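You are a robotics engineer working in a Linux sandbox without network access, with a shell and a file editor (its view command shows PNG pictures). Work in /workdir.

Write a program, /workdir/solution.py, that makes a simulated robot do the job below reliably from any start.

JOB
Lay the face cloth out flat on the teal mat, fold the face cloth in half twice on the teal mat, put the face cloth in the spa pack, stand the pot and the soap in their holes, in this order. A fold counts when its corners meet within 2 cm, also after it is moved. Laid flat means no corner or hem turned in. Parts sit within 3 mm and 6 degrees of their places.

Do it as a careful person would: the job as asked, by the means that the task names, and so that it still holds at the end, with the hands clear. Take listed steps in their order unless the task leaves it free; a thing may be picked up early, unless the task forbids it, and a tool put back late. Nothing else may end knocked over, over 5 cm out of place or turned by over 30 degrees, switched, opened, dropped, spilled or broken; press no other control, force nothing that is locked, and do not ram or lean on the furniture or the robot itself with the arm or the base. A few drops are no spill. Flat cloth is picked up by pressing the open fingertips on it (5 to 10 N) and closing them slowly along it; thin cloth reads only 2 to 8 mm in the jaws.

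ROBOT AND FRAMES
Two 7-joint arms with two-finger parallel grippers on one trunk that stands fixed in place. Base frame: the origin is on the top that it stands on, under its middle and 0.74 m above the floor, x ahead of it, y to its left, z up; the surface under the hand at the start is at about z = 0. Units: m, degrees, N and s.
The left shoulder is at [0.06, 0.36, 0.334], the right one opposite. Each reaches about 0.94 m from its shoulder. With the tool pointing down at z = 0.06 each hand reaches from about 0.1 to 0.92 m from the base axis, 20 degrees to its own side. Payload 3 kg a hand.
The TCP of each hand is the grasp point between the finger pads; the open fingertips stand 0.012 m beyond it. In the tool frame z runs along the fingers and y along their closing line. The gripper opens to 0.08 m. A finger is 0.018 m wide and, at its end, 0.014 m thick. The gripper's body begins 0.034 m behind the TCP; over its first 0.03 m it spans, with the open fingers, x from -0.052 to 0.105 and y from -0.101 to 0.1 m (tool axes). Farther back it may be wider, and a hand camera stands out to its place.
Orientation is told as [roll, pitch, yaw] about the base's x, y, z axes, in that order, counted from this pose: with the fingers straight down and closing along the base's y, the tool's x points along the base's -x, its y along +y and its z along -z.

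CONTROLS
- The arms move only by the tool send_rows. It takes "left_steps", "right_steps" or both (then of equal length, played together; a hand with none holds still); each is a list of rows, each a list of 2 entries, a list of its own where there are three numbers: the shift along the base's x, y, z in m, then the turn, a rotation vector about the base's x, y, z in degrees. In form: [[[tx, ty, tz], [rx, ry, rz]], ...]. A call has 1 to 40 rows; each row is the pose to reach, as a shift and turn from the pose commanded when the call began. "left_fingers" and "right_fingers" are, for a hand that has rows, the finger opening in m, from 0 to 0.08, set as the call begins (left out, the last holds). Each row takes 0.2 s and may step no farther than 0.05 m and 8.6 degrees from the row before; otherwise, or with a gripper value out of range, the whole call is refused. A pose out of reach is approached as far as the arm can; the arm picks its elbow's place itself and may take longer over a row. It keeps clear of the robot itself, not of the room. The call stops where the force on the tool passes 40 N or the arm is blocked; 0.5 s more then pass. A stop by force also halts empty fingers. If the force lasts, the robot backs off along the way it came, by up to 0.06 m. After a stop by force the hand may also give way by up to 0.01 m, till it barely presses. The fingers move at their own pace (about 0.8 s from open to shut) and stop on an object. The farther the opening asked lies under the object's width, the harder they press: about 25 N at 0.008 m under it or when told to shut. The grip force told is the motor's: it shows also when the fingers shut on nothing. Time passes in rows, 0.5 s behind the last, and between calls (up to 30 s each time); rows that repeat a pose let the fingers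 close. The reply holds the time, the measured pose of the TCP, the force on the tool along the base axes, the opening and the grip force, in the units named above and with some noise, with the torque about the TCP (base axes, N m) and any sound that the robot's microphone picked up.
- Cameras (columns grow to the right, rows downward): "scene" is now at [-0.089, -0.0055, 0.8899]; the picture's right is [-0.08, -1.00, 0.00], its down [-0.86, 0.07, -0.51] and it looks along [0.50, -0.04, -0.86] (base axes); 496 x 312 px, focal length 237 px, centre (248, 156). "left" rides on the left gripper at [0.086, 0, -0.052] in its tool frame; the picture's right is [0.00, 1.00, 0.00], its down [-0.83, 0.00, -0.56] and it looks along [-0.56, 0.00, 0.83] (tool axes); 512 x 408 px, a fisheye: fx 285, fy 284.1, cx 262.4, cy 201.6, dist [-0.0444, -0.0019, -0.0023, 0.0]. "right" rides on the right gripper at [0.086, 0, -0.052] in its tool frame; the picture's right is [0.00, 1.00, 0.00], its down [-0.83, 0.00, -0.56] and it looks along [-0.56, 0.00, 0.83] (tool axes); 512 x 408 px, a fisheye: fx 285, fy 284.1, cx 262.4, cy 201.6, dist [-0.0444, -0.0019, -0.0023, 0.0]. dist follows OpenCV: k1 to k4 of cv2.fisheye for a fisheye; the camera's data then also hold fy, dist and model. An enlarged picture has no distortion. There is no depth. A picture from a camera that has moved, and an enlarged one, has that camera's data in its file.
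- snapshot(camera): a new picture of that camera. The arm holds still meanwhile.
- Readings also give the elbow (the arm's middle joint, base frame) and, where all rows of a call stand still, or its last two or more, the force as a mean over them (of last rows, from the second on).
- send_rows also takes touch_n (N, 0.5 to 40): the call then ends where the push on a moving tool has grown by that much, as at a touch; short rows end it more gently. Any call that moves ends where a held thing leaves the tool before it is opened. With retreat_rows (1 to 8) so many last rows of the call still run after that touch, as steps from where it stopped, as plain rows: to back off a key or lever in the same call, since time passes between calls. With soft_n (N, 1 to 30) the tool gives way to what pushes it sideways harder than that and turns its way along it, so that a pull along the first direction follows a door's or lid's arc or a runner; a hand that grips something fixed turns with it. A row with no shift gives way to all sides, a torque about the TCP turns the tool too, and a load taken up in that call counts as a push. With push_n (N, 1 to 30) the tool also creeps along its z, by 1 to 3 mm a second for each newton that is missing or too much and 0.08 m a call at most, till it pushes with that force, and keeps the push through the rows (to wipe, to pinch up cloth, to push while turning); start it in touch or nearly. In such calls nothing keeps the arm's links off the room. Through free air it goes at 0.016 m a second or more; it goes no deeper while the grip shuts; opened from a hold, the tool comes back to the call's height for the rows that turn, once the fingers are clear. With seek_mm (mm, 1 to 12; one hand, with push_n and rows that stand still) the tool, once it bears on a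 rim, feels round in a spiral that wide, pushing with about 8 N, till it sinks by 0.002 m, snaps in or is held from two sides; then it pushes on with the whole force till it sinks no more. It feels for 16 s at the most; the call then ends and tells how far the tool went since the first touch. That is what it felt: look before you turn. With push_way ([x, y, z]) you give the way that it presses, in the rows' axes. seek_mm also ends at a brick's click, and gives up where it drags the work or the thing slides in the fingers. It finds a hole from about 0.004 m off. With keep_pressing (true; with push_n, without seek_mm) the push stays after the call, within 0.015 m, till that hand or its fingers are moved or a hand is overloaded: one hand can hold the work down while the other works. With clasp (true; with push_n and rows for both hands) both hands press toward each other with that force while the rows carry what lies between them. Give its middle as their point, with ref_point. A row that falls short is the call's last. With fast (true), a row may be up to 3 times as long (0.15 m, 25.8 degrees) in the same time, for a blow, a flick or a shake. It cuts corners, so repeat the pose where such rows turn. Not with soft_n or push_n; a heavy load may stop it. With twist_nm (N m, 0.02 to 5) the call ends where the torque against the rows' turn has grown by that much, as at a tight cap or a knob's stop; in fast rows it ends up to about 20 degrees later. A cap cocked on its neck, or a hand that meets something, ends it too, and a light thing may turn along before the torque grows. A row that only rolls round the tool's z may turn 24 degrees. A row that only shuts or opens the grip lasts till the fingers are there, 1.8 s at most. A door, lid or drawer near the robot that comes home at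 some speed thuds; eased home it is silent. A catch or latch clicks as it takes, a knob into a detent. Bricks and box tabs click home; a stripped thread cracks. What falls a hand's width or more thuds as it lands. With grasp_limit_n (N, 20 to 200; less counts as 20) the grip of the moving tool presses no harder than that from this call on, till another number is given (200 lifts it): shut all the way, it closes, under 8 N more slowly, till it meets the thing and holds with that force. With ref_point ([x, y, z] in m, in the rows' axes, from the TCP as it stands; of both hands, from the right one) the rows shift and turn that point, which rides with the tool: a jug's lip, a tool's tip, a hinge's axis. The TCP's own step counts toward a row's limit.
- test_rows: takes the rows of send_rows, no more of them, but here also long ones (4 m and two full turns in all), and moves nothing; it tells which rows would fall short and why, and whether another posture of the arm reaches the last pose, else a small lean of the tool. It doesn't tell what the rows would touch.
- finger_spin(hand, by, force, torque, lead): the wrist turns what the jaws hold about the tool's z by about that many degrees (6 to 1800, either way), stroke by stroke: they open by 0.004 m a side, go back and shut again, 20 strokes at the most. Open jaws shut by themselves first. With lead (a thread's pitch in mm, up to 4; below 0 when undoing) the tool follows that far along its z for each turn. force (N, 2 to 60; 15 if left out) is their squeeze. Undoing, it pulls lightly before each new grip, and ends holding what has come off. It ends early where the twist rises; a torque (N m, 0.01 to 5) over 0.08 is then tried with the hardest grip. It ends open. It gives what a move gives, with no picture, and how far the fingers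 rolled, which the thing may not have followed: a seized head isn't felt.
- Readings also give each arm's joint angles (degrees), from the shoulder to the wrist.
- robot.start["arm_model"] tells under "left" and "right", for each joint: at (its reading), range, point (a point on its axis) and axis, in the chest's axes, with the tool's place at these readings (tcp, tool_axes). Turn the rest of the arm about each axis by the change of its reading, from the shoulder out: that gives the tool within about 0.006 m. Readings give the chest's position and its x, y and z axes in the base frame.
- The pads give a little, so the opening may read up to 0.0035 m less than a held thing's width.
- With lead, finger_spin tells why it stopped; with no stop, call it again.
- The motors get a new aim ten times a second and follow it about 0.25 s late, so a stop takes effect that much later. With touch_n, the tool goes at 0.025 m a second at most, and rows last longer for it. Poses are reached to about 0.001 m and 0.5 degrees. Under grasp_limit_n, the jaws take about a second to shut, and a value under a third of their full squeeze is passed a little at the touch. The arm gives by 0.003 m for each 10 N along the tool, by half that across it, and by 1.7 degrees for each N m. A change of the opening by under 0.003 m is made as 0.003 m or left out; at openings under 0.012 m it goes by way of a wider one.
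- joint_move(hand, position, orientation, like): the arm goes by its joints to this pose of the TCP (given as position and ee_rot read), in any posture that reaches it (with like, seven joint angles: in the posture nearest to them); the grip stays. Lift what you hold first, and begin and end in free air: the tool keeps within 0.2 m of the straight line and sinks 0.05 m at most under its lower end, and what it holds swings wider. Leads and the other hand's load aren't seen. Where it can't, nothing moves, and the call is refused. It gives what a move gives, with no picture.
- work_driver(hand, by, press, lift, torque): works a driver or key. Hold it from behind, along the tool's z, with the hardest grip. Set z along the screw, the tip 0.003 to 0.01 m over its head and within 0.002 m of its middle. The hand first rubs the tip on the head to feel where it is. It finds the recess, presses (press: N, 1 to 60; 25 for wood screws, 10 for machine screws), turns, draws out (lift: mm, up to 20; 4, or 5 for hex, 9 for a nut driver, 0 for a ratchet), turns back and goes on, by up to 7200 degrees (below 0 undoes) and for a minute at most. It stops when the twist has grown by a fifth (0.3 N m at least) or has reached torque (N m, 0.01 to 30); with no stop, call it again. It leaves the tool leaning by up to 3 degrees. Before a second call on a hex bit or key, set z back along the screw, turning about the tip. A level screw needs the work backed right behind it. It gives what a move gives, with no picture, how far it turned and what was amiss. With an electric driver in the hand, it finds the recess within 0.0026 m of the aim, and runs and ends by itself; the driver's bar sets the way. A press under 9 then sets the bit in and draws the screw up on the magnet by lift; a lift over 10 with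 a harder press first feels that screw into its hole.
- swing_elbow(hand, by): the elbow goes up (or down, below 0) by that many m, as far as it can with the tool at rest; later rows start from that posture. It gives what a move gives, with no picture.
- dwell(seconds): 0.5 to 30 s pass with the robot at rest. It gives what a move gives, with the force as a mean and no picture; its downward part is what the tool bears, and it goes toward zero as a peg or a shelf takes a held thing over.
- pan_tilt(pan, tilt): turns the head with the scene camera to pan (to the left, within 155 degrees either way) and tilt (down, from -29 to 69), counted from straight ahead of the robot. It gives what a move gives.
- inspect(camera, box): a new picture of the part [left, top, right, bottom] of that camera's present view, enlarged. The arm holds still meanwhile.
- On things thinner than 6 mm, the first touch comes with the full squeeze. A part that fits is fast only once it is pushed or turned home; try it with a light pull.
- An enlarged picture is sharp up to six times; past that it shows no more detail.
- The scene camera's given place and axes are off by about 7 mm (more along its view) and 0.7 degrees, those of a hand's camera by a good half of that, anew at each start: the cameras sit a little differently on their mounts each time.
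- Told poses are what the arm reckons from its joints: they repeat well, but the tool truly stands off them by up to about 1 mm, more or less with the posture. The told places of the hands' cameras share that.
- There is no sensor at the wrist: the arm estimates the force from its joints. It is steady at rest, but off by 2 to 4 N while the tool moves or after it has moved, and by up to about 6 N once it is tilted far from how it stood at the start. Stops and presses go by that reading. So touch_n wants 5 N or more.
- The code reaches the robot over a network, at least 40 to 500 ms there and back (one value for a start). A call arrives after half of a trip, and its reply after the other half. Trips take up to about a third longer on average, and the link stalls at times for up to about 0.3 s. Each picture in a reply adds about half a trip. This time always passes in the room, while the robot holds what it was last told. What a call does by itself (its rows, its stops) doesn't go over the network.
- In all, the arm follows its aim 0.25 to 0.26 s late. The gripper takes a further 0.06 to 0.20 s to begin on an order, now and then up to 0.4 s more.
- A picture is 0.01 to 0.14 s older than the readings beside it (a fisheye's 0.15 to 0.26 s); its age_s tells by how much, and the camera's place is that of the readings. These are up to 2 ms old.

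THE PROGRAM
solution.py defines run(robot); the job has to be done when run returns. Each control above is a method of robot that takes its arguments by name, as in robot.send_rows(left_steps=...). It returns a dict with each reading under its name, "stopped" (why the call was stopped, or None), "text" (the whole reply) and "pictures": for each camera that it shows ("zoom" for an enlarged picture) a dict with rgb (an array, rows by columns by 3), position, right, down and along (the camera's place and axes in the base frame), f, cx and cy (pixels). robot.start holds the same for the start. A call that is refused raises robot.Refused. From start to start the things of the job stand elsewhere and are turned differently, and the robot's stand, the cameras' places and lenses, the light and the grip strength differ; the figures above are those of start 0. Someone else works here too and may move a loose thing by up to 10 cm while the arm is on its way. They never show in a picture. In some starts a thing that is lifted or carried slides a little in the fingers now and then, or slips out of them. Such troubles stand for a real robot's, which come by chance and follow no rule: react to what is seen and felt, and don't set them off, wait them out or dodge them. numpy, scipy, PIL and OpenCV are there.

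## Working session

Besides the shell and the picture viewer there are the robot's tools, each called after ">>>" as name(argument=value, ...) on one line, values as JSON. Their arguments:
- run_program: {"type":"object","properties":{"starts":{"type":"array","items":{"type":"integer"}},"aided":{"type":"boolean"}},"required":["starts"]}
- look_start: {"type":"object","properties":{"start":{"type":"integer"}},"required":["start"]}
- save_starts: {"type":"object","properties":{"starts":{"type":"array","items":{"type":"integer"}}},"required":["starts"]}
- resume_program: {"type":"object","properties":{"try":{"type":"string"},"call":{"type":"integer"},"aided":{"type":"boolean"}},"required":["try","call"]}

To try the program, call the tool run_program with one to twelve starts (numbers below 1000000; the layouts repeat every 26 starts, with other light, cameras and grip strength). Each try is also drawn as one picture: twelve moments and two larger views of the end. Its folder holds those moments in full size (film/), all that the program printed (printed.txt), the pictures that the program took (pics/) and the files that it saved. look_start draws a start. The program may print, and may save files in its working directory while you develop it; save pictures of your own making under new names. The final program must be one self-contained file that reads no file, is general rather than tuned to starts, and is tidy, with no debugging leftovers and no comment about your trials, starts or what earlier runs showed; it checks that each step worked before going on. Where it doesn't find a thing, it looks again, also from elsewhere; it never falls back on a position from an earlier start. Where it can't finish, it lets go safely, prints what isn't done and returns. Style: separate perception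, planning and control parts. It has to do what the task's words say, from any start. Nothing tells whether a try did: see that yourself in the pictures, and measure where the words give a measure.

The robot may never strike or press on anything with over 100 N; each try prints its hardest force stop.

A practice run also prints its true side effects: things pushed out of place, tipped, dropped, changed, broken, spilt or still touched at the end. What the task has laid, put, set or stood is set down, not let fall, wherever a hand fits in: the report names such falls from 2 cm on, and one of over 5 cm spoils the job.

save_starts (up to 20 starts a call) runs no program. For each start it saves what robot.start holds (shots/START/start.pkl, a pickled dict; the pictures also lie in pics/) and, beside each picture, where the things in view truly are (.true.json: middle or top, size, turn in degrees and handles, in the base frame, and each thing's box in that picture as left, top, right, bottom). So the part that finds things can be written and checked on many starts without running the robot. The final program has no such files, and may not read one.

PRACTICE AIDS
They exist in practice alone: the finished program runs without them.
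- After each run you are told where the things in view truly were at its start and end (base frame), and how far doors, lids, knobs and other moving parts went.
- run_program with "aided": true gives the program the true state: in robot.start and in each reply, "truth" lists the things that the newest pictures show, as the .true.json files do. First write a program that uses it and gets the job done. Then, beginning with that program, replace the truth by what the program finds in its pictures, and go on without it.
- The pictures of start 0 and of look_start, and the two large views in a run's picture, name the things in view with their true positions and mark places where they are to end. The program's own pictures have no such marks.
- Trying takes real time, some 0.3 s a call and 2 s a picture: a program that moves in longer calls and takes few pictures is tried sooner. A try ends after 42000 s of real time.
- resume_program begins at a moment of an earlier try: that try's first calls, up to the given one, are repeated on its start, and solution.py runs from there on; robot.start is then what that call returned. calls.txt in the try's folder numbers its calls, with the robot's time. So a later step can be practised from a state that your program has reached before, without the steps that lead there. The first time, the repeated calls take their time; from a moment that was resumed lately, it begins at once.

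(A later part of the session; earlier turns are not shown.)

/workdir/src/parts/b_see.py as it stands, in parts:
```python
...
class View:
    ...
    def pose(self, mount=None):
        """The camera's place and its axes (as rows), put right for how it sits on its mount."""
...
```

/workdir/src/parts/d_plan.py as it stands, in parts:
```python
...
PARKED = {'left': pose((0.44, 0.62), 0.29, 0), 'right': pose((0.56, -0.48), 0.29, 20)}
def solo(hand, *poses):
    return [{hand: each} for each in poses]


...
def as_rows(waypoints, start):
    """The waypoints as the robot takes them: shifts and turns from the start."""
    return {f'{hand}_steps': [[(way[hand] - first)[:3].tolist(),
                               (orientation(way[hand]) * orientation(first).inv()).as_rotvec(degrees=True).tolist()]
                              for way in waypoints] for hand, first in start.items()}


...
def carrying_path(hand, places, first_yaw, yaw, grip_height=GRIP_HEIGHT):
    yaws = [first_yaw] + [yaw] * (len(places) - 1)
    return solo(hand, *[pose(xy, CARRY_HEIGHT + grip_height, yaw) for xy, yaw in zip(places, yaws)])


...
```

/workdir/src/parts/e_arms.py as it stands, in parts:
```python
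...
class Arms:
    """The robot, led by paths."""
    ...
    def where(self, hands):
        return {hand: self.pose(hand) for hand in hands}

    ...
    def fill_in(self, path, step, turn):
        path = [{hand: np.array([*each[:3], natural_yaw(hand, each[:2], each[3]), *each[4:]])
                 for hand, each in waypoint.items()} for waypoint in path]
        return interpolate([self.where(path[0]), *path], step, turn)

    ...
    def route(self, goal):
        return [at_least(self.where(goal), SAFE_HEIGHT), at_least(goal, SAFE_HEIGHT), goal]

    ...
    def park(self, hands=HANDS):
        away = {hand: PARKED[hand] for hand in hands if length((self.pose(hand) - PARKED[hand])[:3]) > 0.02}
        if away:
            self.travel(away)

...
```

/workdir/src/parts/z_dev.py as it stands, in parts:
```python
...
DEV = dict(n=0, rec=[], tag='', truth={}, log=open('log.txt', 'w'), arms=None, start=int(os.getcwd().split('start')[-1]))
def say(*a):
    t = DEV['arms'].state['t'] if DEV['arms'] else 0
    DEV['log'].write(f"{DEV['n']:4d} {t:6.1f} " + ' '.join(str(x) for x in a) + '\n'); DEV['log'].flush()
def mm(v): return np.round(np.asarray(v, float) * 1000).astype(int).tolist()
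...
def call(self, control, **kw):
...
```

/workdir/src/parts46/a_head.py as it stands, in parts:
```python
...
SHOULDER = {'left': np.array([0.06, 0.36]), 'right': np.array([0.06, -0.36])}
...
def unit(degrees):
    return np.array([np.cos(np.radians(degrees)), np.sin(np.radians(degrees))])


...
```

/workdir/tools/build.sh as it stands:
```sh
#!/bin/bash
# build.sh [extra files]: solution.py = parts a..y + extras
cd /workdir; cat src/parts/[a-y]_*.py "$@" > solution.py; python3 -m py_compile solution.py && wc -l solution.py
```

```bash
cd /workdir; for n in 234 235 236 237 264 239 241 243 245; do echo "== $n"; grep -E "RES|righting|grasped|SETBACK|ERROR|DEVERR|40 N|pack \[" runs/048_start$n/log.txt | grep -v "SETBACK dropped" | cut -c1-135 | sed 's/^ *[0-9]* *//; s/z0.0 TRUE.*//' | tail -n +2; done
```

```text
== 234
50.6 grasped [375, 303, 27] w32.7
58.9 RES dropped soap (0.109, 0.036)
66.3 pack [579.0, 244.1] 85.5 
76.8 RES lie soap [552, 348, 37] tilt 38 lean -111 TRUE ([552, 347, 35], 31, [0.008, 0.061])
76.8 righting left [552, 348, 49] yaw 359 open 59.3 wanted 15 pitch 15
90.2 grasped [552, 347, 49] w37.2
105.3 pack [578.8, 244.3] 85.5 
116.2 RES lie soap [416, -25, 17] tilt 5 lean -144 TRUE ([417, -26, 14], 0, [0.0, 0.027])
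144.8 grasped [418, -25, 28] w32.7
166.9 RES seated soap True TRUE [553, 349] 85.0 tilt 0 foot 0.008 [-1.  -0.9]
166.9 RES done soap
== 235
43.8 grasped [386, 362, 28] w32.5
50.7 RES dropped soap (0.108, 0.036)
57.3 pack [564.4, 342.0] 89.8 
66.3 RES lie soap [532, 450, 27] tilt 38 lean -88 TRUE ([532, 449, 28], 30, [0.008, 0.048])
66.3 righting None
82.7 RES nudged
87.7 pack [567.2, 342.5] 89.8 
96.9 RES lie soap [531, 449, 29] tilt 20 lean -91 TRUE ([532, 449, 28], 30, [0.008, 0.048])
109.3 RES seated soap False TRUE [532, 449] 90.0 tilt 30 foot 0.008 [ 0.7 -1. ]
109.3 righting None
118.6 RES nudged
123.6 pack [565.0, 342.9] 90.0 
132.5 RES lie soap [531, 449, 27] tilt 31 lean -90 TRUE ([532, 449, 28], 29, [0.008, 0.048])
132.5 righting None
148.2 RES nudged
153.1 pack [568.6, 342.8] 89.7 
163.5 RES lie soap [531, 449, 29] tilt 18 lean -90 TRUE ([532, 448, 28], 28, [0.008, 0.047])
175.3 RES seated soap False TRUE [532, 448] 90.0 tilt 28 foot 0.008 [-1.3 -0. ]
175.3 righting None
184.8 RES nudged
189.8 pack [566.3, 343.5] 89.9 
199.9 RES lie soap [532, 450, 29] tilt 22 lean -94 TRUE ([533, 449, 28], 28, [0.008, 0.047])
199.9 righting None
216.0 RES nudged
220.9 pack [567.1, 346.2] 89.8 
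231.2 RES lie soap [533, 452, 28] tilt 33 lean -91 TRUE ([534, 451, 28], 28, [0.008, 0.047])
231.2 righting None
243.0    TXT send_rows stopped in row 4 (left hand): the force on the tool passed its limit at 40 N (the readings are from after 
247.8 RES nudged
253.2 pack [567.2, 346.4] 89.8 
262.3 RES lie soap [533, 452, 29] tilt 19 lean -91 TRUE ([534, 451, 28], 28, [0.008, 0.047])
274.1 RES seated soap False TRUE [534, 451] 90.0 tilt 28 foot 0.008 [-1.3 -0. ]
274.1 righting None
283.4 RES nudged
288.4 pack [568.2, 347.1] 89.7 
298.2 RES lie soap [534, 452, 29] tilt 18 lean -90 TRUE ([535, 452, 28], 28, [0.008, 0.047])
310.7 RES seated soap False TRUE [535, 452] 90.0 tilt 28 foot 0.008 [-1.3 -1. ]
310.7 righting left [534, 447, 33] yaw 0 open 48.5 wanted 0 pitch 0
317.1 grasped [535, 448, 34] w40.3
319.7 SETBACK stopped in row 11 (left hand): the held thing left the tool; the commanded pose is now the measured one
325.9 RES FAILED soap stopped in row 11 (left hand): the held thing left the tool; the commanded pose is now the measured one
== 236
49.1 grasped [345, 321, 27] w32.6
59.0 RES dropped soap (0.0985, 0.036)
66.3 pack [550.7, 451.9] 279.4 
74.8 RES lie soap [602, 359, 30] tilt 39 lean -81 TRUE ([603, 358, 28], 32, [0.008, 0.049])
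74.8 righting left [602, 361, 34] yaw 10 open 50.3 wanted 0 pitch 0
86.3 grasped [602, 362, 34] w41.6
101.8 pack [550.3, 452.6] 279.5 
113.2 RES lie soap [425, 29, 15] tilt 7 lean -115 TRUE ([426, 28, 14], 0, [0.0, 0.027])
140.8 grasped [425, 29, 27] w32.6
168.6 RES seated soap True TRUE [605, 356] -81.0 tilt 0 foot 0.008 [ 0.3 -1.5]
168.6 RES done soap
== 237
46.1 grasped [369, 352, 27] w32.5
52.9 RES dropped soap (0.0995, 0.036)
59.1 pack [578.6, 343.7] 87.3 
69.6 RES lie soap [547, 449, 29] tilt 37 lean 88 TRUE ([548, 448, 28], 29, [0.008, 0.048])
69.6 righting left [547, 444, 33] yaw 357 open 50.7 wanted 1 pitch 1
80.2 RES no bite [548, 444, 46]
90.0 RES nudged
95.1 pack [579.3, 343.3] 87.3 
104.2 RES lie soap [547, 444, 31] tilt 35 lean 87 TRUE ([548, 444, 29], 37, [0.008, 0.049])
104.2 righting left [547, 444, 35] yaw 177 open 50.3 wanted -0 pitch 0
120.2 grasped [547, 444, 35] w41.5
129.1 SETBACK stopped in row 2 (left hand): the held thing left the tool; the commanded pose is now the measured one
139.9 pack [579.2, 343.1] 87.4 
149.2 RES lie soap [420, 71, 15] tilt 6 lean -128 TRUE ([420, 70, 14], 0, [0.0, 0.027])
176.7 grasped [420, 70, 27] w32.5
197.9 RES seated soap True TRUE [547, 448] -93.0 tilt 0 foot 0.008 [ 0.6 -1.4]
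197.9 RES done soap
== 264
41.9 grasped [378, 375, 28] w32.5
47.9 RES dropped soap (0.15, 0.036)
53.5 pack [576.7, 340.7] 88.4 
62.9 RES lie soap [544, 511, 23] tilt 118 lean -91 TRUE ([545, 509, 17], 90, [0.0, 0.033])
62.9 righting None
78.5 RES nudged
83.3 pack [576.5, 340.3] 88.4 
92.3 RES lie soap [546, 545, 18] tilt 95 lean 86 TRUE ([548, 544, 17], 90, [0.0, 0.033])
92.3 righting left [572, 543, 22] yaw 176 open 39.3 wanted 89 pitch 88
107.9 grasped [572, 543, 21] w27.0
124.2 pack [576.8, 340.1] 88.4 
132.6 RES lie soap [415, 74, 47] tilt 90 lean -127 TRUE ([417, 73, 43], 90, [0.0, 0.085])
132.6 righting left [415, 74, 77] yaw 53 open 43.2 wanted 90 pitch 66
145.5 grasped [415, 74, 76] w32.9
159.9 pack [576.5, 340.1] 88.4 
168.4 RES lie soap [394, 87, 14] tilt 7 lean -130 TRUE ([395, 87, 14], 0, [0.0, 0.027])
193.7 grasped [395, 89, 27] w32.5
196.6 SETBACK stopped in row 4 (left hand): the held thing left the tool; the commanded pose is now the measured one
203.7 pack [576.7, 340.2] 88.4 
222.5 RES lie soap [395, 89, 14] tilt 4 lean -110 TRUE ([396, 89, 14], 0, [0.0, 0.027])
248.6 grasped [396, 88, 27] w32.5
269.3 RES seated soap True TRUE [543, 446] -91.0 tilt 0 foot 0.008 [-0.9 -1.2]
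269.3 RES done soap
== 239
60.8 grasped [338, 359, 28] w32.5
71.7 RES dropped soap (0.111, 0.036)
82.1 pack [571.3, 376.1] 261.1 
93.9 RES lie soap [589, 269, 37] tilt 38 lean 93 TRUE ([589, 269, 35], 32, [0.008, 0.062])
93.9 righting left [589, 269, 49] yaw 347 open 58.3 wanted 13 pitch 13
107.9 grasped [589, 268, 50] w36.3
123.8 pack [570.5, 375.5] 260.9 
137.2 RES lie soap [416, 72, 16] tilt 7 lean -116 TRUE ([417, 71, 14], 0, [0.0, 0.027])
167.0 grasped [416, 72, 28] w32.7
197.0 RES seated soap True TRUE [590, 266] -99.0 tilt 0 foot 0.008 [ 0.6 -1.3]
197.0 RES done soap
== 241
42.6 grasped [360, 354, 28] w32.6
48.8 RES dropped soap (0.109, 0.036)
55.3 pack [577.3, 336.4] 91.1 
65.3 RES lie soap [541, 439, 29] tilt 36 lean -91 TRUE ([541, 438, 28], 29, [0.008, 0.048])
65.3 righting left [541, 434, 33] yaw 361 open 51.0 wanted 1 pitch 1
77.8 grasped [541, 432, 34] w40.6
91.4 pack [577.8, 332.0] 91.1 
100.6 RES lie soap [421, 73, 16] tilt 6 lean -130 TRUE ([422, 72, 14], 0, [0.0, 0.027])
125.7 grasped [422, 73, 27] w32.8
143.8    TXT send_rows stopped in row 3 (left hand): the force on the tool passed its limit at 40 N (the readings are from after 
144.7 RES seated soap True TRUE [542, 435] 91.0 tilt 0 foot 0.008 [ 0.3 -0.8]
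144.7 RES done soap
== 243
57.8 grasped [330, 391, 28] w32.6
66.2 RES dropped soap (0.146, 0.036)
79.1 pack [563.1, 264.5] 93.2 
92.8 RES lie soap [529, 485, 14] tilt 5 lean 51 TRUE ([531, 484, 14], 0, [0.0, 0.027])
122.8 grasped [530, 485, 28] w32.6
151.5 RES seated soap True TRUE [525, 369] -87.0 tilt 0 foot 0.008 [ 0.7 -0.4]
151.5 RES done soap
== 245
42.3 SETBACK the soap has moved
50.1 pack [578.4, 382.8] 274.4 
68.3 RES lie soap [353, 306, 12] tilt 5 lean -54 TRUE ([353, 306, 14], 0, [0.0, 0.027])
92.5 grasped [353, 305, 28] w32.7
100.5 RES dropped soap (0.124, 0.036)
107.3 pack [578.2, 383.0] 274.4 
116.6 RES lie soap [621, 262, 37] tilt 7 lean -88 TRUE ([621, 262, 36], 0, [0.022, 0.049])
116.6 righting left [621, 262, 49] yaw 5 open 45.6 wanted 0 pitch 0
128.6 grasped [621, 262, 49] w32.7
142.2 pack [578.1, 383.0] 274.4 
150.8 RES lie soap [421, 69, 14] tilt 4 lean -140 TRUE ([421, 69, 14], 0, [0.0, 0.027])
173.8 grasped [421, 69, 28] w32.7
178.3 SETBACK stopped in row 14 (left hand): the held thing left the tool; the commanded pose is now the measured one
185.5 pack [578.3, 383.0] 274.4 
204.8 RES lie soap [566, 198, 12] tilt 4 lean -71 TRUE ([567, 197, 14], 0, [0.0, 0.027])
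224.2    TXT send_rows stopped in row 4 (left hand): the force on the tool passed its limit at 40 N (the readings are from after 
226.3 grasped [566, 197, 30] w32.7
249.8 RES seated soap True TRUE [620, 283] 93.0 tilt 0 foot 0.008 [-0.6 -1.1]
249.8 RES done soap
```

```bash
cd /workdir && for n in 240 242 270; do echo "== $n"; grep -E "RES|righting|grasped|SETBACK|ERROR|DEVERR|TXT|soap \[" runs/048_start$n/log.txt | cut -c1-200 | head -42; done
```

```text
== 240
  25   36.4 soap [328.7, 356.3] 53.9 z0.0 TRUE [330, 356] 54.0 tilt 0 foot 0.0
  39   61.0 SETBACK the fingers missed the soap
  55   94.4    TXT send_rows right hand out of reach, approached as far as the arm can: row 20 (row 20: the arm would meet the other arm; short by 0.011 m and 1.0 degrees)
  55   94.4 SETBACK a pose is out of reach
  58  106.4    TXT send_rows right hand out of reach, approached as far as the arm can: row 20 (row 20: the arm would meet the other arm; short by 0.011 m and 1.0 degrees)
  58  106.4 SETBACK a pose is out of reach
  61  109.8    TXT send_rows right hand out of reach, approached as far as the arm can: row 1 (row 1: the arm is stretched; short by 0.012 m and 2.0 degrees)
  61  109.8 SETBACK a pose is out of reach
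  64  120.3    TXT send_rows right hand out of reach, approached as far as the arm can: row 20 (row 20: the arm is stretched; short by 0.009 m and 1.0 degrees)
  64  120.3 SETBACK a pose is out of reach
  67  123.6    TXT send_rows right hand out of reach, approached as far as the arm can: row 1 (row 1: the arm is stretched; short by 0.036 m and 1.0 degrees)
  67  123.6 SETBACK a pose is out of reach
  68  124.8    TXT send_rows right hand out of reach, approached as far as the arm can: row 2 (row 2: the arm is stretched; short by 0.009 m and 0.0 degrees)
  70  133.6    TXT send_rows right hand out of reach, approached as far as the arm can: row 18 (row 18: the arm is stretched; short by 0.016 m and 1.0 degrees)
  70  133.6 SETBACK a pose is out of reach
  72  134.8 RES lie soap [251, 399, 13] tilt 9 lean 62 TRUE ([252, 399, 14], 0, [0.0, 0.027])
  73  142.0    TXT send_rows right hand out of reach, approached as far as the arm can: row 1 (row 1: the arm is stretched; short by 0.044 m and 2.0 degrees)
  73  142.0 SETBACK a pose is out of reach
  74  143.2    TXT send_rows right hand out of reach, approached as far as the arm can: row 2 (row 2: the arm is stretched; short by 0.031 m and 0.0 degrees)
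  76  152.2    TXT send_rows right hand out of reach, approached as far as the arm can: row 19 (row 19: the arm is stretched; short by 0.015 m and 1.0 degrees)
  76  152.2 SETBACK a pose is out of reach
  79  154.8    TXT send_rows right hand out of reach, approached as far as the arm can: row 1 (row 1: the arm is stretched; short by 0.041 m and 2.0 degrees)
  79  154.8 SETBACK a pose is out of reach
  82  165.1    TXT send_rows right hand out of reach, approached as far as the arm can: row 21 (row 21: the arm is stretched; short by 0.041 m and 2.0 degrees)
  82  165.1 SETBACK a pose is out of reach
  84  166.3 soap [251.2, 398.3] 54.5 z0.0 TRUE [252, 399] 54.0 tilt 0 foot 0.0
  89  176.8    TXT test_rows left hand would fall short: row 4, 5, 6 (row 4: the arm would meet the robot's body; short by 0.041 m and 15.0 degrees; another posture of the arm reaches the last pose)
  90  176.8    TXT test_rows left hand would fall short: row 4, 5, 6, 7 (row 4: joint 4 at its end (1 is at the shoulder); short by 0.088 m and 34.0 degrees; another posture of the arm reaches the la
  92  180.6    TXT test_rows right hand would fall short: row 6, 7, 8, 9, 10 (row 6: the arm would meet the other arm; short by 0.059 m and 8.0 degrees; no clear posture reaches the last pose from he
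  93  180.6    TXT test_rows right hand would fall short: row 8, 9, 10 (row 8: the arm would meet the other arm; short by 0.009 m and 3.0 degrees; no clear posture reaches the last pose from here; it
  93  180.6 SETBACK the soap is out of reach
 100  197.9    TXT send_rows right hand out of reach, approached as far as the arm can: row 20 (row 20: the arm would meet the other arm; short by 0.033 m and 2.0 degrees)
 100  197.9 SETBACK a pose is out of reach
 103  208.4    TXT send_rows right hand out of reach, approached as far as the arm can: row 20 (row 20: the arm would meet the other arm; short by 0.022 m and 1.0 degrees)
 103  208.4 SETBACK a pose is out of reach
 106  210.9    TXT send_rows right hand out of reach, approached as far as the arm can: row 1 (row 1: the arm would meet the other arm; short by 0.021 m and 3.0 degrees)
 106  210.9 SETBACK a pose is out of reach
 109  221.7    TXT send_rows right hand out of reach, approached as far as the arm can: row 20 (row 20: the arm is stretched; short by 0.01 m and 1.0 degrees)
 109  221.7 SETBACK a pose is out of reach
 112  224.2    TXT send_rows right hand out of reach, approached as far as the arm can: row 1 (row 1: the arm is stretched; short by 0.034 m and 1.0 degrees)
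 112  224.2 SETBACK a pose is out of reach
 113  225.5    TXT send_rows right hand out of reach, approached as far as the arm can: row 2 (row 2: the arm is stretched; short by 0.02 m and 0.0 degrees)
== 242
  25   32.4 soap [386.7, 364.7] 36.2 z0.0 TRUE [386, 364] -144.0 tilt 0 foot 0.0
  37   46.5 grasped [386, 364, 28] w32.6
  42   53.8 RES dropped soap (0.166, 0.036)
  42   53.8 SETBACK dropped
  56   70.7 RES lie soap [535, 519, 19] tilt 2 lean -15 TRUE ([536, 518, 14], 0, [0.0, 0.027])
  62   81.9 soap [535.8, 505.3] 87.5 z0.0 TRUE [536, 518] -93.0 tilt 0 foot 0.0
  73   91.8 SETBACK the fingers do not fit round the soap
  87  108.2 RES lie soap [535, 519, 20] tilt 3 lean -7 TRUE ([536, 518, 14], 0, [0.0, 0.027])
  93  119.6 soap [535.7, 505.3] 87.5 z0.0 TRUE [536, 518] -93.0 tilt 0 foot 0.0
 103  128.9 SETBACK the soap has moved
 117  144.6 RES lie soap [535, 519, 19] tilt 2 lean -33 TRUE ([536, 518, 14], 0, [0.0, 0.027])
 123  155.1 soap [536.1, 517.8] 87.4 z0.0 TRUE [536, 518] -93.0 tilt 0 foot 0.0
 134  164.8 SETBACK the fingers do not fit round the soap
 148  182.0 RES lie soap [536, 519, 20] tilt 2 lean -17 TRUE ([536, 518, 14], 0, [0.0, 0.027])
 154  192.4 soap [535.6, 505.3] 87.5 z0.0 TRUE [536, 518] -93.0 tilt 0 foot 0.0
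 165  202.2 SETBACK the fingers do not fit round the soap
 179  218.4 RES lie soap [535, 519, 19] tilt 8 lean 13 TRUE ([536, 518, 14], 0, [0.0, 0.027])
 185  229.6 soap [536.2, 505.3] 87.7 z0.0 TRUE [536, 518] -93.0 tilt 0 foot 0.0
 196  239.6 SETBACK the fingers do not fit round the soap
 210  257.9 RES lie soap [535, 519, 17] tilt 9 lean 15 TRUE ([537, 519, 14], 0, [0.0, 0.027])
 216  269.0 soap [536.4, 505.3] 87.6 z0.0 TRUE [537, 519] -92.0 tilt 0 foot 0.0
 227  279.3 SETBACK the fingers do not fit round the soap
 241  295.5 RES lie soap [535, 520, 18] tilt 9 lean 9 TRUE ([537, 519, 14], 0, [0.0, 0.027])
 247  307.3 soap [536.4, 505.2] 87.6 z0.0 TRUE [537, 519] -92.0 tilt 0 foot 0.0
 257  315.1 SETBACK the soap has moved
 271  331.5 RES lie soap [537, 520, 14] tilt 5 lean 79 TRUE ([537, 519, 14], 0, [0.0, 0.027])
 277  342.5 soap [536.6, 518.2] 88.0 z0.0 TRUE [537, 519] -92.0 tilt 0 foot 0.0
 288  352.7 SETBACK the fingers do not fit round the soap
 290  355.4 RES FAILED soap the fingers do not fit round the soap
== 270
  25   36.5 soap [354.5, 358.9] -21.1 z0.0 TRUE [355, 358] -21.0 tilt 0 foot 0.0
  37   53.5 grasped [353, 357, 27] w32.5
  42   62.8 RES dropped soap (0.15, 0.036)
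  42   62.8 SETBACK dropped
  56   81.2 RES lie soap [537, 511, 19] tilt 92 lean 87 TRUE ([539, 511, 17], 90, [0.0, 0.033])
  56   81.2 righting None
  60   98.9 RES nudged
  72  116.5 RES lie soap [539, 551, 17] tilt 30 lean 81 TRUE ([540, 546, 17], 90, [0.0, 0.033])
  73  116.5 righting left [539, 551, 21] yaw 183 open 53.7 wanted 7 pitch 7
  76  135.1 grasped [539, 550, 21] w27.0
  77  137.2    TXT send_rows stopped in row 6 (left hand): the held thing left the tool; the commanded pose is now the measured one
  77  137.2 SETBACK stopped in row 6 (left hand): the held thing left the tool; the commanded pose is now the measured one
 102  174.0 RES lie soap [527, 519, 22] tilt 75 lean 91 TRUE ([529, 517, 17], 90, [0.0, 0.033])
 102  174.0 righting None
 106  191.4 RES nudged
 118  208.2 RES lie soap [528, 558, 15] tilt 34 lean 90 TRUE ([529, 552, 17], 90, [0.0, 0.033])
 119  208.2    TXT test_rows left hand would fall short: row 7, 8 (row 7: joint 7 at its end (1 is at the shoulder); short by 0.072 m and 3.0 degrees; another posture of the arm reaches the last pose
 120  208.2 righting left [528, 558, 19] yaw 12 open 54.8 wanted -8 pitch 0
 123  222.0 grasped [528, 558, 18] w27.0
 141  247.8 RES lie soap [421, 71, 21] tilt 102 lean 54 TRUE ([421, 70, 17], 90, [0.0, 0.033])
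 142  247.8 righting left [400, 86, 25] yaw 324 open 42.4 wanted 90 pitch 88
 145  259.6 grasped [400, 86, 25] w27.0
 146  260.9    TXT send_rows stopped in row 3 (left hand): the held thing left the tool; the commanded pose is now the measured one
 146  260.9 SETBACK stopped in row 3 (left hand): the held thing left the tool; the commanded pose is now the measured one
 162  282.9 RES lie soap [422, 73, 19] tilt 84 lean 56 TRUE ([421, 73, 17], 90, [0.0, 0.033])
 163  282.9 righting left [400, 88, 23] yaw 326 open 39.6 wanted 90 pitch 88
 166  296.0 grasped [400, 87, 23] w27.0
 184  323.8 RES lie soap [417, 75, 46] tilt 91 lean 55 TRUE ([418, 72, 43], 90, [0.0, 0.085])
 185  323.8 righting left [418, 75, 76] yaw 235 open 43.6 wanted 91 pitch 66
 188  337.5 grasped [418, 75, 76] w33.0
 206  364.7 RES lie soap [398, 89, 16] tilt 8 lean -156 TRUE ([398, 87, 14], 0, [0.0, 0.027])
 212  376.5 soap [397.7, 88.2] 55.1 z0.0 TRUE [398, 87] 55.0 tilt 0 foot 0.0
 224  394.1 grasped [398, 89, 28] w32.5
 232  411.4    TXT send_rows the left tool went since the first touch: [-0.0002, -0.0029, -0.0141]
 232  411.4    TXT send_rows stopped in row 3 (left hand): it sank and bears again, or is held from two sides; the commanded pose is now the measured one
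 241  423.8 RES seated soap True TRUE [535, 447] 86.0 tilt 0 foot 0.008 [-0.6  0.3]
 241  423.8 RES done soap
```

```bash
cd /workdir && sed -n '/^  89 /,/^  93 /p' runs/048_start240/log.txt | cut -c1-400; cat > src/x49.py <<'E'


# ---- experiment 49: postures near the left shoulder ----
def _run(robot):
    arms = Arms(robot); arms.park(); k = DEV['start'] % 13
    r, bearing = (0.17, 0.20, 0.23, 0.255)[k % 4], (-30, 0, 30)[k // 4]
    xy = SHOULDER['left'] + unit(bearing) * r; handy = np.array([0.42, 0.07])
    def test(path):
        t = arms.call('test_rows', **as_rows(arms.fill_in(path, 0.15, 40)[:40], arms.where(['left'])))['text']
        return 'ok' if 'fall short' not in t else t[t.index('fall short') + 11:][:70]
    for rel in (-135, -90, -45, 0, 45):
        yaw = bearing + rel; grip = solo('left', pose(xy, 0.0275, yaw))[0]
        say('RES', r, bearing, rel, 'plain', test(arms.route(grip)))
        for name, like in (('any', None), ('out', [60, 20, -70, 160, 60, 30, 0]), ('in', [-60, 20, 70, 160, -60, 30, 0])):
            try:
                arms.call('joint_move', hand='left', position=[*xy.tolist(), 0.12], orientation=[0, 0, float(yaw)], **({} if like is None else dict(like=like)))
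                say('RES   ', name, np.round(arms.state['left_joint angles']).astype(int).tolist(), mm(arms.state['left_elbow']), 'down', test([grip]), '| carry', test([grip, *carrying_path('left', [xy, handy], yaw, -35)]))
            except Setback as e: say('RES   ', name, 'refused', str(e)[:100])
            arms.call('joint_move', hand='left', position=PARKED['left'][:3].tolist(), orientation=[0, 0, 0], like=list(robot.start['left_joint angles']))
E
tools/build.sh src/parts/z_dev.py src/x49.py
```

```text
  89  176.8    TXT test_rows left hand would fall short: row 4, 5, 6 (row 4: the arm would meet the robot's body; short by 0.041 m and 15.0 degrees; another posture of the arm reaches the last pose)
  90  176.8    TXT test_rows left hand would fall short: row 4, 5, 6, 7 (row 4: joint 4 at its end (1 is at the shoulder); short by 0.088 m and 34.0 degrees; another posture of the arm reaches the la
  92  180.6    TXT test_rows right hand would fall short: row 6, 7, 8, 9, 10 (row 6: the arm would meet the other arm; short by 0.059 m and 8.0 degrees; no clear posture reaches the last pose from he
  93  180.6    TXT test_rows right hand would fall short: row 8, 9, 10 (row 8: the arm would meet the other arm; short by 0.009 m and 3.0 degrees; no clear posture reaches the last pose from here; it
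2201 solution.py
```

>>> run_program(starts=[234,235,236,237,264,239,240,241,242,243,270,245], aided=true)

```text
start 234: the program ran to its end; ended at 59 s after 44 calls; force stops 0; side effects: none; picture: runs/049_start234/film.png
truly, at the start (base frame, m): face cloth middle [0.298, -0.378, 0.018], its own corners [[0.174, -0.421, 0.016], [0.349, -0.494, 0.007], [0.415, -0.358, 0.007], [0.242, -0.256, 0.011]], 40% lying open; teal mat top [0.5, -0.11, 0.0], turned 90.0 degrees; spa pack top [0.576, 0.206, 0.004], turned 85.0 degrees; spa pack middle [0.579, 0.244, 0.018], turned 85.0 degrees; night cream pot middle [0.403, 0.186, 0.016], turned 102.0 degrees; boxed soap middle [0.375, 0.302, 0.014], turned 14.0 degrees
truly, at the end (base frame, m): face cloth middle [0.298, -0.378, 0.018], its own corners [[0.174, -0.421, 0.016], [0.349, -0.494, 0.007], [0.415, -0.358, 0.007], [0.242, -0.256, 0.011]], 40% lying open; teal mat top [0.5, -0.11, 0.0], turned 90.0 degrees; spa pack top [0.576, 0.206, 0.004], turned 85.0 degrees; spa pack middle [0.579, 0.244, 0.018], turned 85.0 degrees; night cream pot middle [0.403, 0.186, 0.016], turned 102.0 degrees; boxed soap middle [0.375, 0.302, 0.014], turned 14.0 degrees; face cloth tray middle [0.3, -0.377, 0.02], turned 67.0 degrees

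start 235: the program ran to its end; ended at 139 s after 66 calls; force stops 0; side effects: none; picture: runs/049_start235/film.png
truly, at the start (base frame, m): face cloth middle [0.292, -0.282, 0.018], its own corners [[0.208, -0.384, 0.016], [0.396, -0.355, 0.007], [0.381, -0.204, 0.007], [0.181, -0.207, 0.011]], 40% lying open; teal mat top [0.5, -0.01, 0.0], turned 90.0 degrees; spa pack top [0.567, 0.307, 0.004], turned 90.0 degrees; spa pack middle [0.567, 0.345, 0.018], turned 90.0 degrees; night cream pot middle [0.375, 0.287, 0.016], turned 88.0 degrees; boxed soap middle [0.387, 0.362, 0.014], turned 117.0 degrees
truly, at the end (base frame, m): face cloth middle [0.292, -0.282, 0.018], its own corners [[0.208, -0.384, 0.016], [0.396, -0.355, 0.007], [0.381, -0.204, 0.007], [0.181, -0.207, 0.011]], 40% lying open; teal mat top [0.5, -0.01, 0.0], turned 90.0 degrees; spa pack top [0.567, 0.307, 0.004], turned 90.0 degrees; spa pack middle [0.567, 0.345, 0.018], turned 90.0 degrees; night cream pot middle [0.375, 0.287, 0.016], turned 88.0 degrees; boxed soap middle [0.387, 0.362, 0.014], turned 117.0 degrees; face cloth tray middle [0.292, -0.28, 0.02], turned 99.0 degrees

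start 236: the program ran to its end; ended at 140 s after 66 calls; force stops 0; side effects: none; picture: runs/049_start236/film.png
truly, at the start (base frame, m): face cloth middle [0.415, -0.277, 0.018], its own corners [[0.288, -0.312, 0.016], [0.457, -0.396, 0.007], [0.533, -0.265, 0.007], [0.367, -0.152, 0.011]], 40% lying open; teal mat top [0.5, -0.06, 0.0], turned 90.0 degrees; spa pack top [0.544, 0.489, 0.004], turned -81.0 degrees; spa pack middle [0.551, 0.452, 0.018], turned -81.0 degrees; night cream pot middle [0.418, 0.243, 0.016], turned 101.0 degrees; boxed soap middle [0.347, 0.32, 0.014], turned -52.0 degrees; face cloth tray middle [0.416, -0.276, 0.02], turned 64.0 degrees
truly, at the end (base frame, m): face cloth middle [0.415, -0.277, 0.018], its own corners [[0.288, -0.312, 0.016], [0.457, -0.396, 0.007], [0.533, -0.265, 0.007], [0.367, -0.152, 0.011]], 40% lying open; teal mat top [0.5, -0.06, 0.0], turned 90.0 degrees; spa pack top [0.544, 0.489, 0.004], turned -81.0 degrees; spa pack middle [0.551, 0.452, 0.018], turned -81.0 degrees; night cream pot middle [0.418, 0.243, 0.016], turned 101.0 degrees; boxed soap middle [0.347, 0.32, 0.014], turned -52.0 degrees; face cloth tray middle [0.416, -0.276, 0.02], turned 64.0 degrees

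start 237: the program ran to its end; ended at 142 s after 66 calls; force stops 0; side effects: none; picture: runs/049_start237/film.png
truly, at the start (base frame, m): face cloth middle [0.413, -0.247, 0.018], its own corners [[0.392, -0.378, 0.016], [0.54, -0.259, 0.007], [0.452, -0.136, 0.007], [0.28, -0.239, 0.011]], 40% lying open; teal mat top [0.5, -0.01, 0.0], turned 90.0 degrees; spa pack top [0.577, 0.306, 0.004], turned 87.0 degrees; spa pack middle [0.579, 0.344, 0.018], turned 87.0 degrees; night cream pot middle [0.401, 0.279, 0.016], turned 80.0 degrees; boxed soap middle [0.369, 0.351, 0.014], turned 114.0 degrees; face cloth tray middle [0.413, -0.246, 0.02], turned 129.0 degrees
truly, at the end (base frame, m): face cloth middle [0.413, -0.247, 0.018], its own corners [[0.392, -0.378, 0.016], [0.54, -0.259, 0.007], [0.452, -0.136, 0.007], [0.28, -0.239, 0.011]], 40% lying open; teal mat top [0.5, -0.01, 0.0], turned 90.0 degrees; spa pack top [0.577, 0.306, 0.004], turned 87.0 degrees; spa pack middle [0.579, 0.344, 0.018], turned 87.0 degrees; night cream pot middle [0.401, 0.279, 0.016], turned 80.0 degrees; boxed soap middle [0.369, 0.351, 0.014], turned 114.0 degrees; face cloth tray middle [0.413, -0.246, 0.02], turned 129.0 degrees

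start 264: the program ran to its end; ended at 40 s after 42 calls; force stops 0; side effects: none; picture: runs/049_start264/film.png
truly, at the start (base frame, m): face cloth middle [0.322, -0.268, 0.018], its own corners [[0.191, -0.284, 0.016], [0.346, -0.393, 0.007], [0.441, -0.274, 0.007], [0.294, -0.137, 0.011]], 40% lying open; teal mat top [0.5, -0.01, 0.0], turned 90.0 degrees; spa pack top [0.575, 0.305, 0.004], turned 89.0 degrees; spa pack middle [0.576, 0.343, 0.018], turned 89.0 degrees; night cream pot middle [0.41, 0.259, 0.016], turned 104.0 degrees; boxed soap middle [0.379, 0.374, 0.014], turned -87.0 degrees; face cloth tray middle [0.324, -0.268, 0.02], turned 55.0 degrees
truly, at the end (base frame, m): face cloth middle [0.322, -0.268, 0.018], its own corners [[0.191, -0.284, 0.016], [0.346, -0.393, 0.007], [0.441, -0.274, 0.007], [0.294, -0.137, 0.011]], 40% lying open; teal mat top [0.5, -0.01, 0.0], turned 90.0 degrees; spa pack top [0.575, 0.305, 0.004], turned 89.0 degrees; spa pack middle [0.576, 0.343, 0.018], turned 89.0 degrees; night cream pot middle [0.41, 0.259, 0.016], turned 104.0 degrees; boxed soap middle [0.379, 0.374, 0.014], turned -87.0 degrees; face cloth tray middle [0.324, -0.268, 0.02], turned 55.0 degrees

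start 239: the program ran to its end; ended at 139 s after 64 calls; force stops 0; side effects: none; picture: runs/049_start239/film.png
truly, at the start (base frame, m): face cloth middle [0.379, -0.3, 0.018], its own corners [[0.293, -0.4, 0.016], [0.481, -0.376, 0.007], [0.471, -0.225, 0.007], [0.27, -0.223, 0.011]], 39% lying open; teal mat top [0.5, -0.01, 0.0], turned 90.0 degrees; spa pack top [0.577, 0.413, 0.004], turned -99.0 degrees; spa pack middle [0.571, 0.375, 0.018], turned -99.0 degrees; night cream pot middle [0.387, 0.277, 0.016], turned 86.0 degrees; boxed soap middle [0.338, 0.359, 0.014], turned -166.0 degrees; face cloth tray middle [0.38, -0.299, 0.02], turned 97.0 degrees
truly, at the end (base frame, m): face cloth middle [0.379, -0.3, 0.018], its own corners [[0.293, -0.4, 0.016], [0.481, -0.376, 0.007], [0.471, -0.225, 0.007], [0.27, -0.223, 0.011]], 39% lying open; teal mat top [0.5, -0.01, 0.0], turned 90.0 degrees; spa pack top [0.577, 0.413, 0.004], turned -99.0 degrees; spa pack middle [0.571, 0.375, 0.018], turned -99.0 degrees; night cream pot middle [0.387, 0.277, 0.016], turned 86.0 degrees; boxed soap middle [0.338, 0.359, 0.014], turned -166.0 degrees; face cloth tray middle [0.38, -0.299, 0.02], turned 97.0 degrees

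start 240: the program ran to its end; ended at 141 s after 66 calls; force stops 0; side effects: none; picture: runs/049_start240/film.png
truly, at the start (base frame, m): face cloth middle [0.281, -0.318, 0.018], its own corners [[0.19, -0.414, 0.016], [0.379, -0.398, 0.007], [0.375, -0.247, 0.007], [0.175, -0.237, 0.011]], 40% lying open; teal mat top [0.5, -0.01, 0.0], turned 90.0 degrees; spa pack top [0.559, 0.308, 0.004], turned 80.0 degrees; spa pack middle [0.565, 0.345, 0.018], turned 80.0 degrees; night cream pot middle [0.371, 0.248, 0.016], turned 94.0 degrees; boxed soap middle [0.33, 0.356, 0.014], turned 54.0 degrees
truly, at the end (base frame, m): face cloth middle [0.281, -0.318, 0.018], its own corners [[0.19, -0.414, 0.016], [0.379, -0.398, 0.007], [0.375, -0.247, 0.007], [0.175, -0.237, 0.011]], 40% lying open; teal mat top [0.5, -0.01, 0.0], turned 90.0 degrees; spa pack top [0.559, 0.308, 0.004], turned 80.0 degrees; spa pack middle [0.565, 0.345, 0.018], turned 80.0 degrees; night cream pot middle [0.371, 0.248, 0.016], turned 94.0 degrees; boxed soap middle [0.33, 0.356, 0.014], turned 54.0 degrees; face cloth tray middle [0.281, -0.317, 0.02], turned 95.0 degrees

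start 241: the program ran to its end; ended at 131 s after 66 calls; force stops 0; side effects: none; picture: runs/049_start241/film.png
truly, at the start (base frame, m): face cloth middle [0.47, -0.232, 0.018], its own corners [[0.422, -0.355, 0.016], [0.591, -0.27, 0.007], [0.53, -0.131, 0.007], [0.341, -0.196, 0.011]], 40% lying open; teal mat top [0.5, -0.01, 0.0], turned 90.0 degrees; spa pack top [0.579, 0.299, 0.004], turned 91.0 degrees; spa pack middle [0.578, 0.337, 0.018], turned 91.0 degrees; night cream pot middle [0.414, 0.274, 0.016], turned 92.0 degrees; boxed soap middle [0.361, 0.355, 0.014], turned 111.0 degrees; face cloth tray middle [0.47, -0.231, 0.02], turned 117.0 degrees
truly, at the end (base frame, m): face cloth middle [0.47, -0.232, 0.018], its own corners [[0.422, -0.355, 0.016], [0.591, -0.27, 0.007], [0.53, -0.131, 0.007], [0.341, -0.196, 0.011]], 40% lying open; teal mat top [0.5, -0.01, 0.0], turned 90.0 degrees; spa pack top [0.579, 0.299, 0.004], turned 91.0 degrees; spa pack middle [0.578, 0.337, 0.018], turned 91.0 degrees; night cream pot middle [0.414, 0.274, 0.016], turned 92.0 degrees; boxed soap middle [0.361, 0.355, 0.014], turned 111.0 degrees; face cloth tray middle [0.47, -0.231, 0.02], turned 117.0 degrees

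start 242: the program ran to its end; ended at 57 s after 46 calls; force stops 0; side effects: none; picture: runs/049_start242/film.png
truly, at the start (base frame, m): face cloth middle [0.409, -0.317, 0.018], its own corners [[0.302, -0.393, 0.016], [0.49, -0.415, 0.007], [0.516, -0.266, 0.007], [0.322, -0.216, 0.011]], 40% lying open; teal mat top [0.5, -0.01, 0.0], turned 90.0 degrees; spa pack top [0.564, 0.307, 0.004], turned 88.0 degrees; spa pack middle [0.565, 0.345, 0.018], turned 88.0 degrees; night cream pot middle [0.408, 0.263, 0.016], turned 96.0 degrees; boxed soap middle [0.386, 0.364, 0.014], turned -144.0 degrees; face cloth tray middle [0.41, -0.316, 0.02], turned 83.0 degrees
truly, at the end (base frame, m): face cloth middle [0.409, -0.317, 0.018], its own corners [[0.302, -0.393, 0.016], [0.49, -0.415, 0.007], [0.516, -0.266, 0.007], [0.322, -0.216, 0.011]], 40% lying open; teal mat top [0.5, -0.01, 0.0], turned 90.0 degrees; spa pack top [0.564, 0.307, 0.004], turned 88.0 degrees; spa pack middle [0.565, 0.345, 0.018], turned 88.0 degrees; night cream pot middle [0.408, 0.263, 0.016], turned 96.0 degrees; boxed soap middle [0.386, 0.364, 0.014], turned -144.0 degrees; face cloth tray middle [0.41, -0.316, 0.02], turned 83.0 degrees

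start 243: the program ran to its end; ended at 144 s after 64 calls; force stops 0; side effects: none; picture: runs/049_start243/film.png
truly, at the start (base frame, m): face cloth middle [0.339, -0.248, 0.018], its own corners [[0.259, -0.352, 0.016], [0.445, -0.317, 0.007], [0.426, -0.167, 0.007], [0.226, -0.177, 0.011]], 40% lying open; teal mat top [0.5, -0.01, 0.0], turned 90.0 degrees; spa pack top [0.577, 0.302, 0.004], turned 93.0 degrees; spa pack middle [0.575, 0.34, 0.018], turned 93.0 degrees; night cream pot middle [0.405, 0.259, 0.016], turned 93.0 degrees; boxed soap middle [0.331, 0.392, 0.014], turned -48.0 degrees; face cloth tray middle [0.34, -0.246, 0.02], turned 101.0 degrees
truly, at the end (base frame, m): face cloth middle [0.339, -0.248, 0.018], its own corners [[0.259, -0.352, 0.016], [0.445, -0.317, 0.007], [0.426, -0.167, 0.007], [0.226, -0.177, 0.011]], 40% lying open; teal mat top [0.5, -0.01, 0.0], turned 90.0 degrees; spa pack top [0.577, 0.302, 0.004], turned 93.0 degrees; spa pack middle [0.575, 0.34, 0.018], turned 93.0 degrees; night cream pot middle [0.405, 0.259, 0.016], turned 93.0 degrees; boxed soap middle [0.331, 0.392, 0.014], turned -48.0 degrees; face cloth tray middle [0.34, -0.246, 0.02], turned 101.0 degrees

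start 270: the program ran to its end; ended at 145 s after 66 calls; force stops 0; side effects: none; picture: runs/049_start270/film.png
truly, at the start (base frame, m): face cloth middle [0.335, -0.284, 0.018], its own corners [[0.204, -0.298, 0.016], [0.357, -0.409, 0.007], [0.453, -0.292, 0.007], [0.309, -0.153, 0.011]], 40% lying open; teal mat top [0.5, -0.01, 0.0], turned 90.0 degrees; spa pack top [0.56, 0.305, 0.004], turned 86.0 degrees; spa pack middle [0.562, 0.343, 0.018], turned 86.0 degrees; night cream pot middle [0.395, 0.258, 0.016], turned 79.0 degrees; boxed soap middle [0.355, 0.358, 0.014], turned -21.0 degrees; face cloth tray middle [0.337, -0.284, 0.02], turned 54.0 degrees
truly, at the end (base frame, m): face cloth middle [0.335, -0.284, 0.018], its own corners [[0.204, -0.298, 0.016], [0.357, -0.409, 0.007], [0.453, -0.292, 0.007], [0.309, -0.153, 0.011]], 40% lying open; teal mat top [0.5, -0.01, 0.0], turned 90.0 degrees; spa pack top [0.56, 0.305, 0.004], turned 86.0 degrees; spa pack middle [0.562, 0.343, 0.018], turned 86.0 degrees; night cream pot middle [0.395, 0.258, 0.016], turned 79.0 degrees; boxed soap middle [0.355, 0.358, 0.014], turned -21.0 degrees; face cloth tray middle [0.337, -0.284, 0.02], turned 54.0 degrees

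start 245: the program ran to its end; ended at 131 s after 66 calls; force stops 0; side effects: none; picture: runs/049_start245/film.png
truly, at the start (base frame, m): face cloth middle [0.45, -0.256, 0.018], its own corners [[0.361, -0.354, 0.016], [0.55, -0.335, 0.007], [0.544, -0.184, 0.007], [0.343, -0.176, 0.011]], 40% lying open; teal mat top [0.5, -0.01, 0.0], turned 90.0 degrees; spa pack top [0.575, 0.421, 0.004], turned -86.0 degrees; spa pack middle [0.578, 0.383, 0.018], turned -86.0 degrees; night cream pot middle [0.41, 0.286, 0.016], turned 100.0 degrees; boxed soap middle [0.384, 0.374, 0.014], turned 131.0 degrees; face cloth tray middle [0.451, -0.255, 0.02], turned 96.0 degrees
truly, at the end (base frame, m): face cloth middle [0.45, -0.256, 0.018], its own corners [[0.361, -0.354, 0.016], [0.55, -0.335, 0.007], [0.544, -0.184, 0.007], [0.343, -0.176, 0.011]], 40% lying open; teal mat top [0.5, -0.01, 0.0], turned 90.0 degrees; spa pack top [0.575, 0.421, 0.004], turned -86.0 degrees; spa pack middle [0.578, 0.383, 0.018], turned -86.0 degrees; night cream pot middle [0.41, 0.286, 0.016], turned 100.0 degrees; boxed soap middle [0.384, 0.374, 0.014], turned 131.0 degrees; face cloth tray middle [0.451, -0.255, 0.02], turned 96.0 degrees
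```

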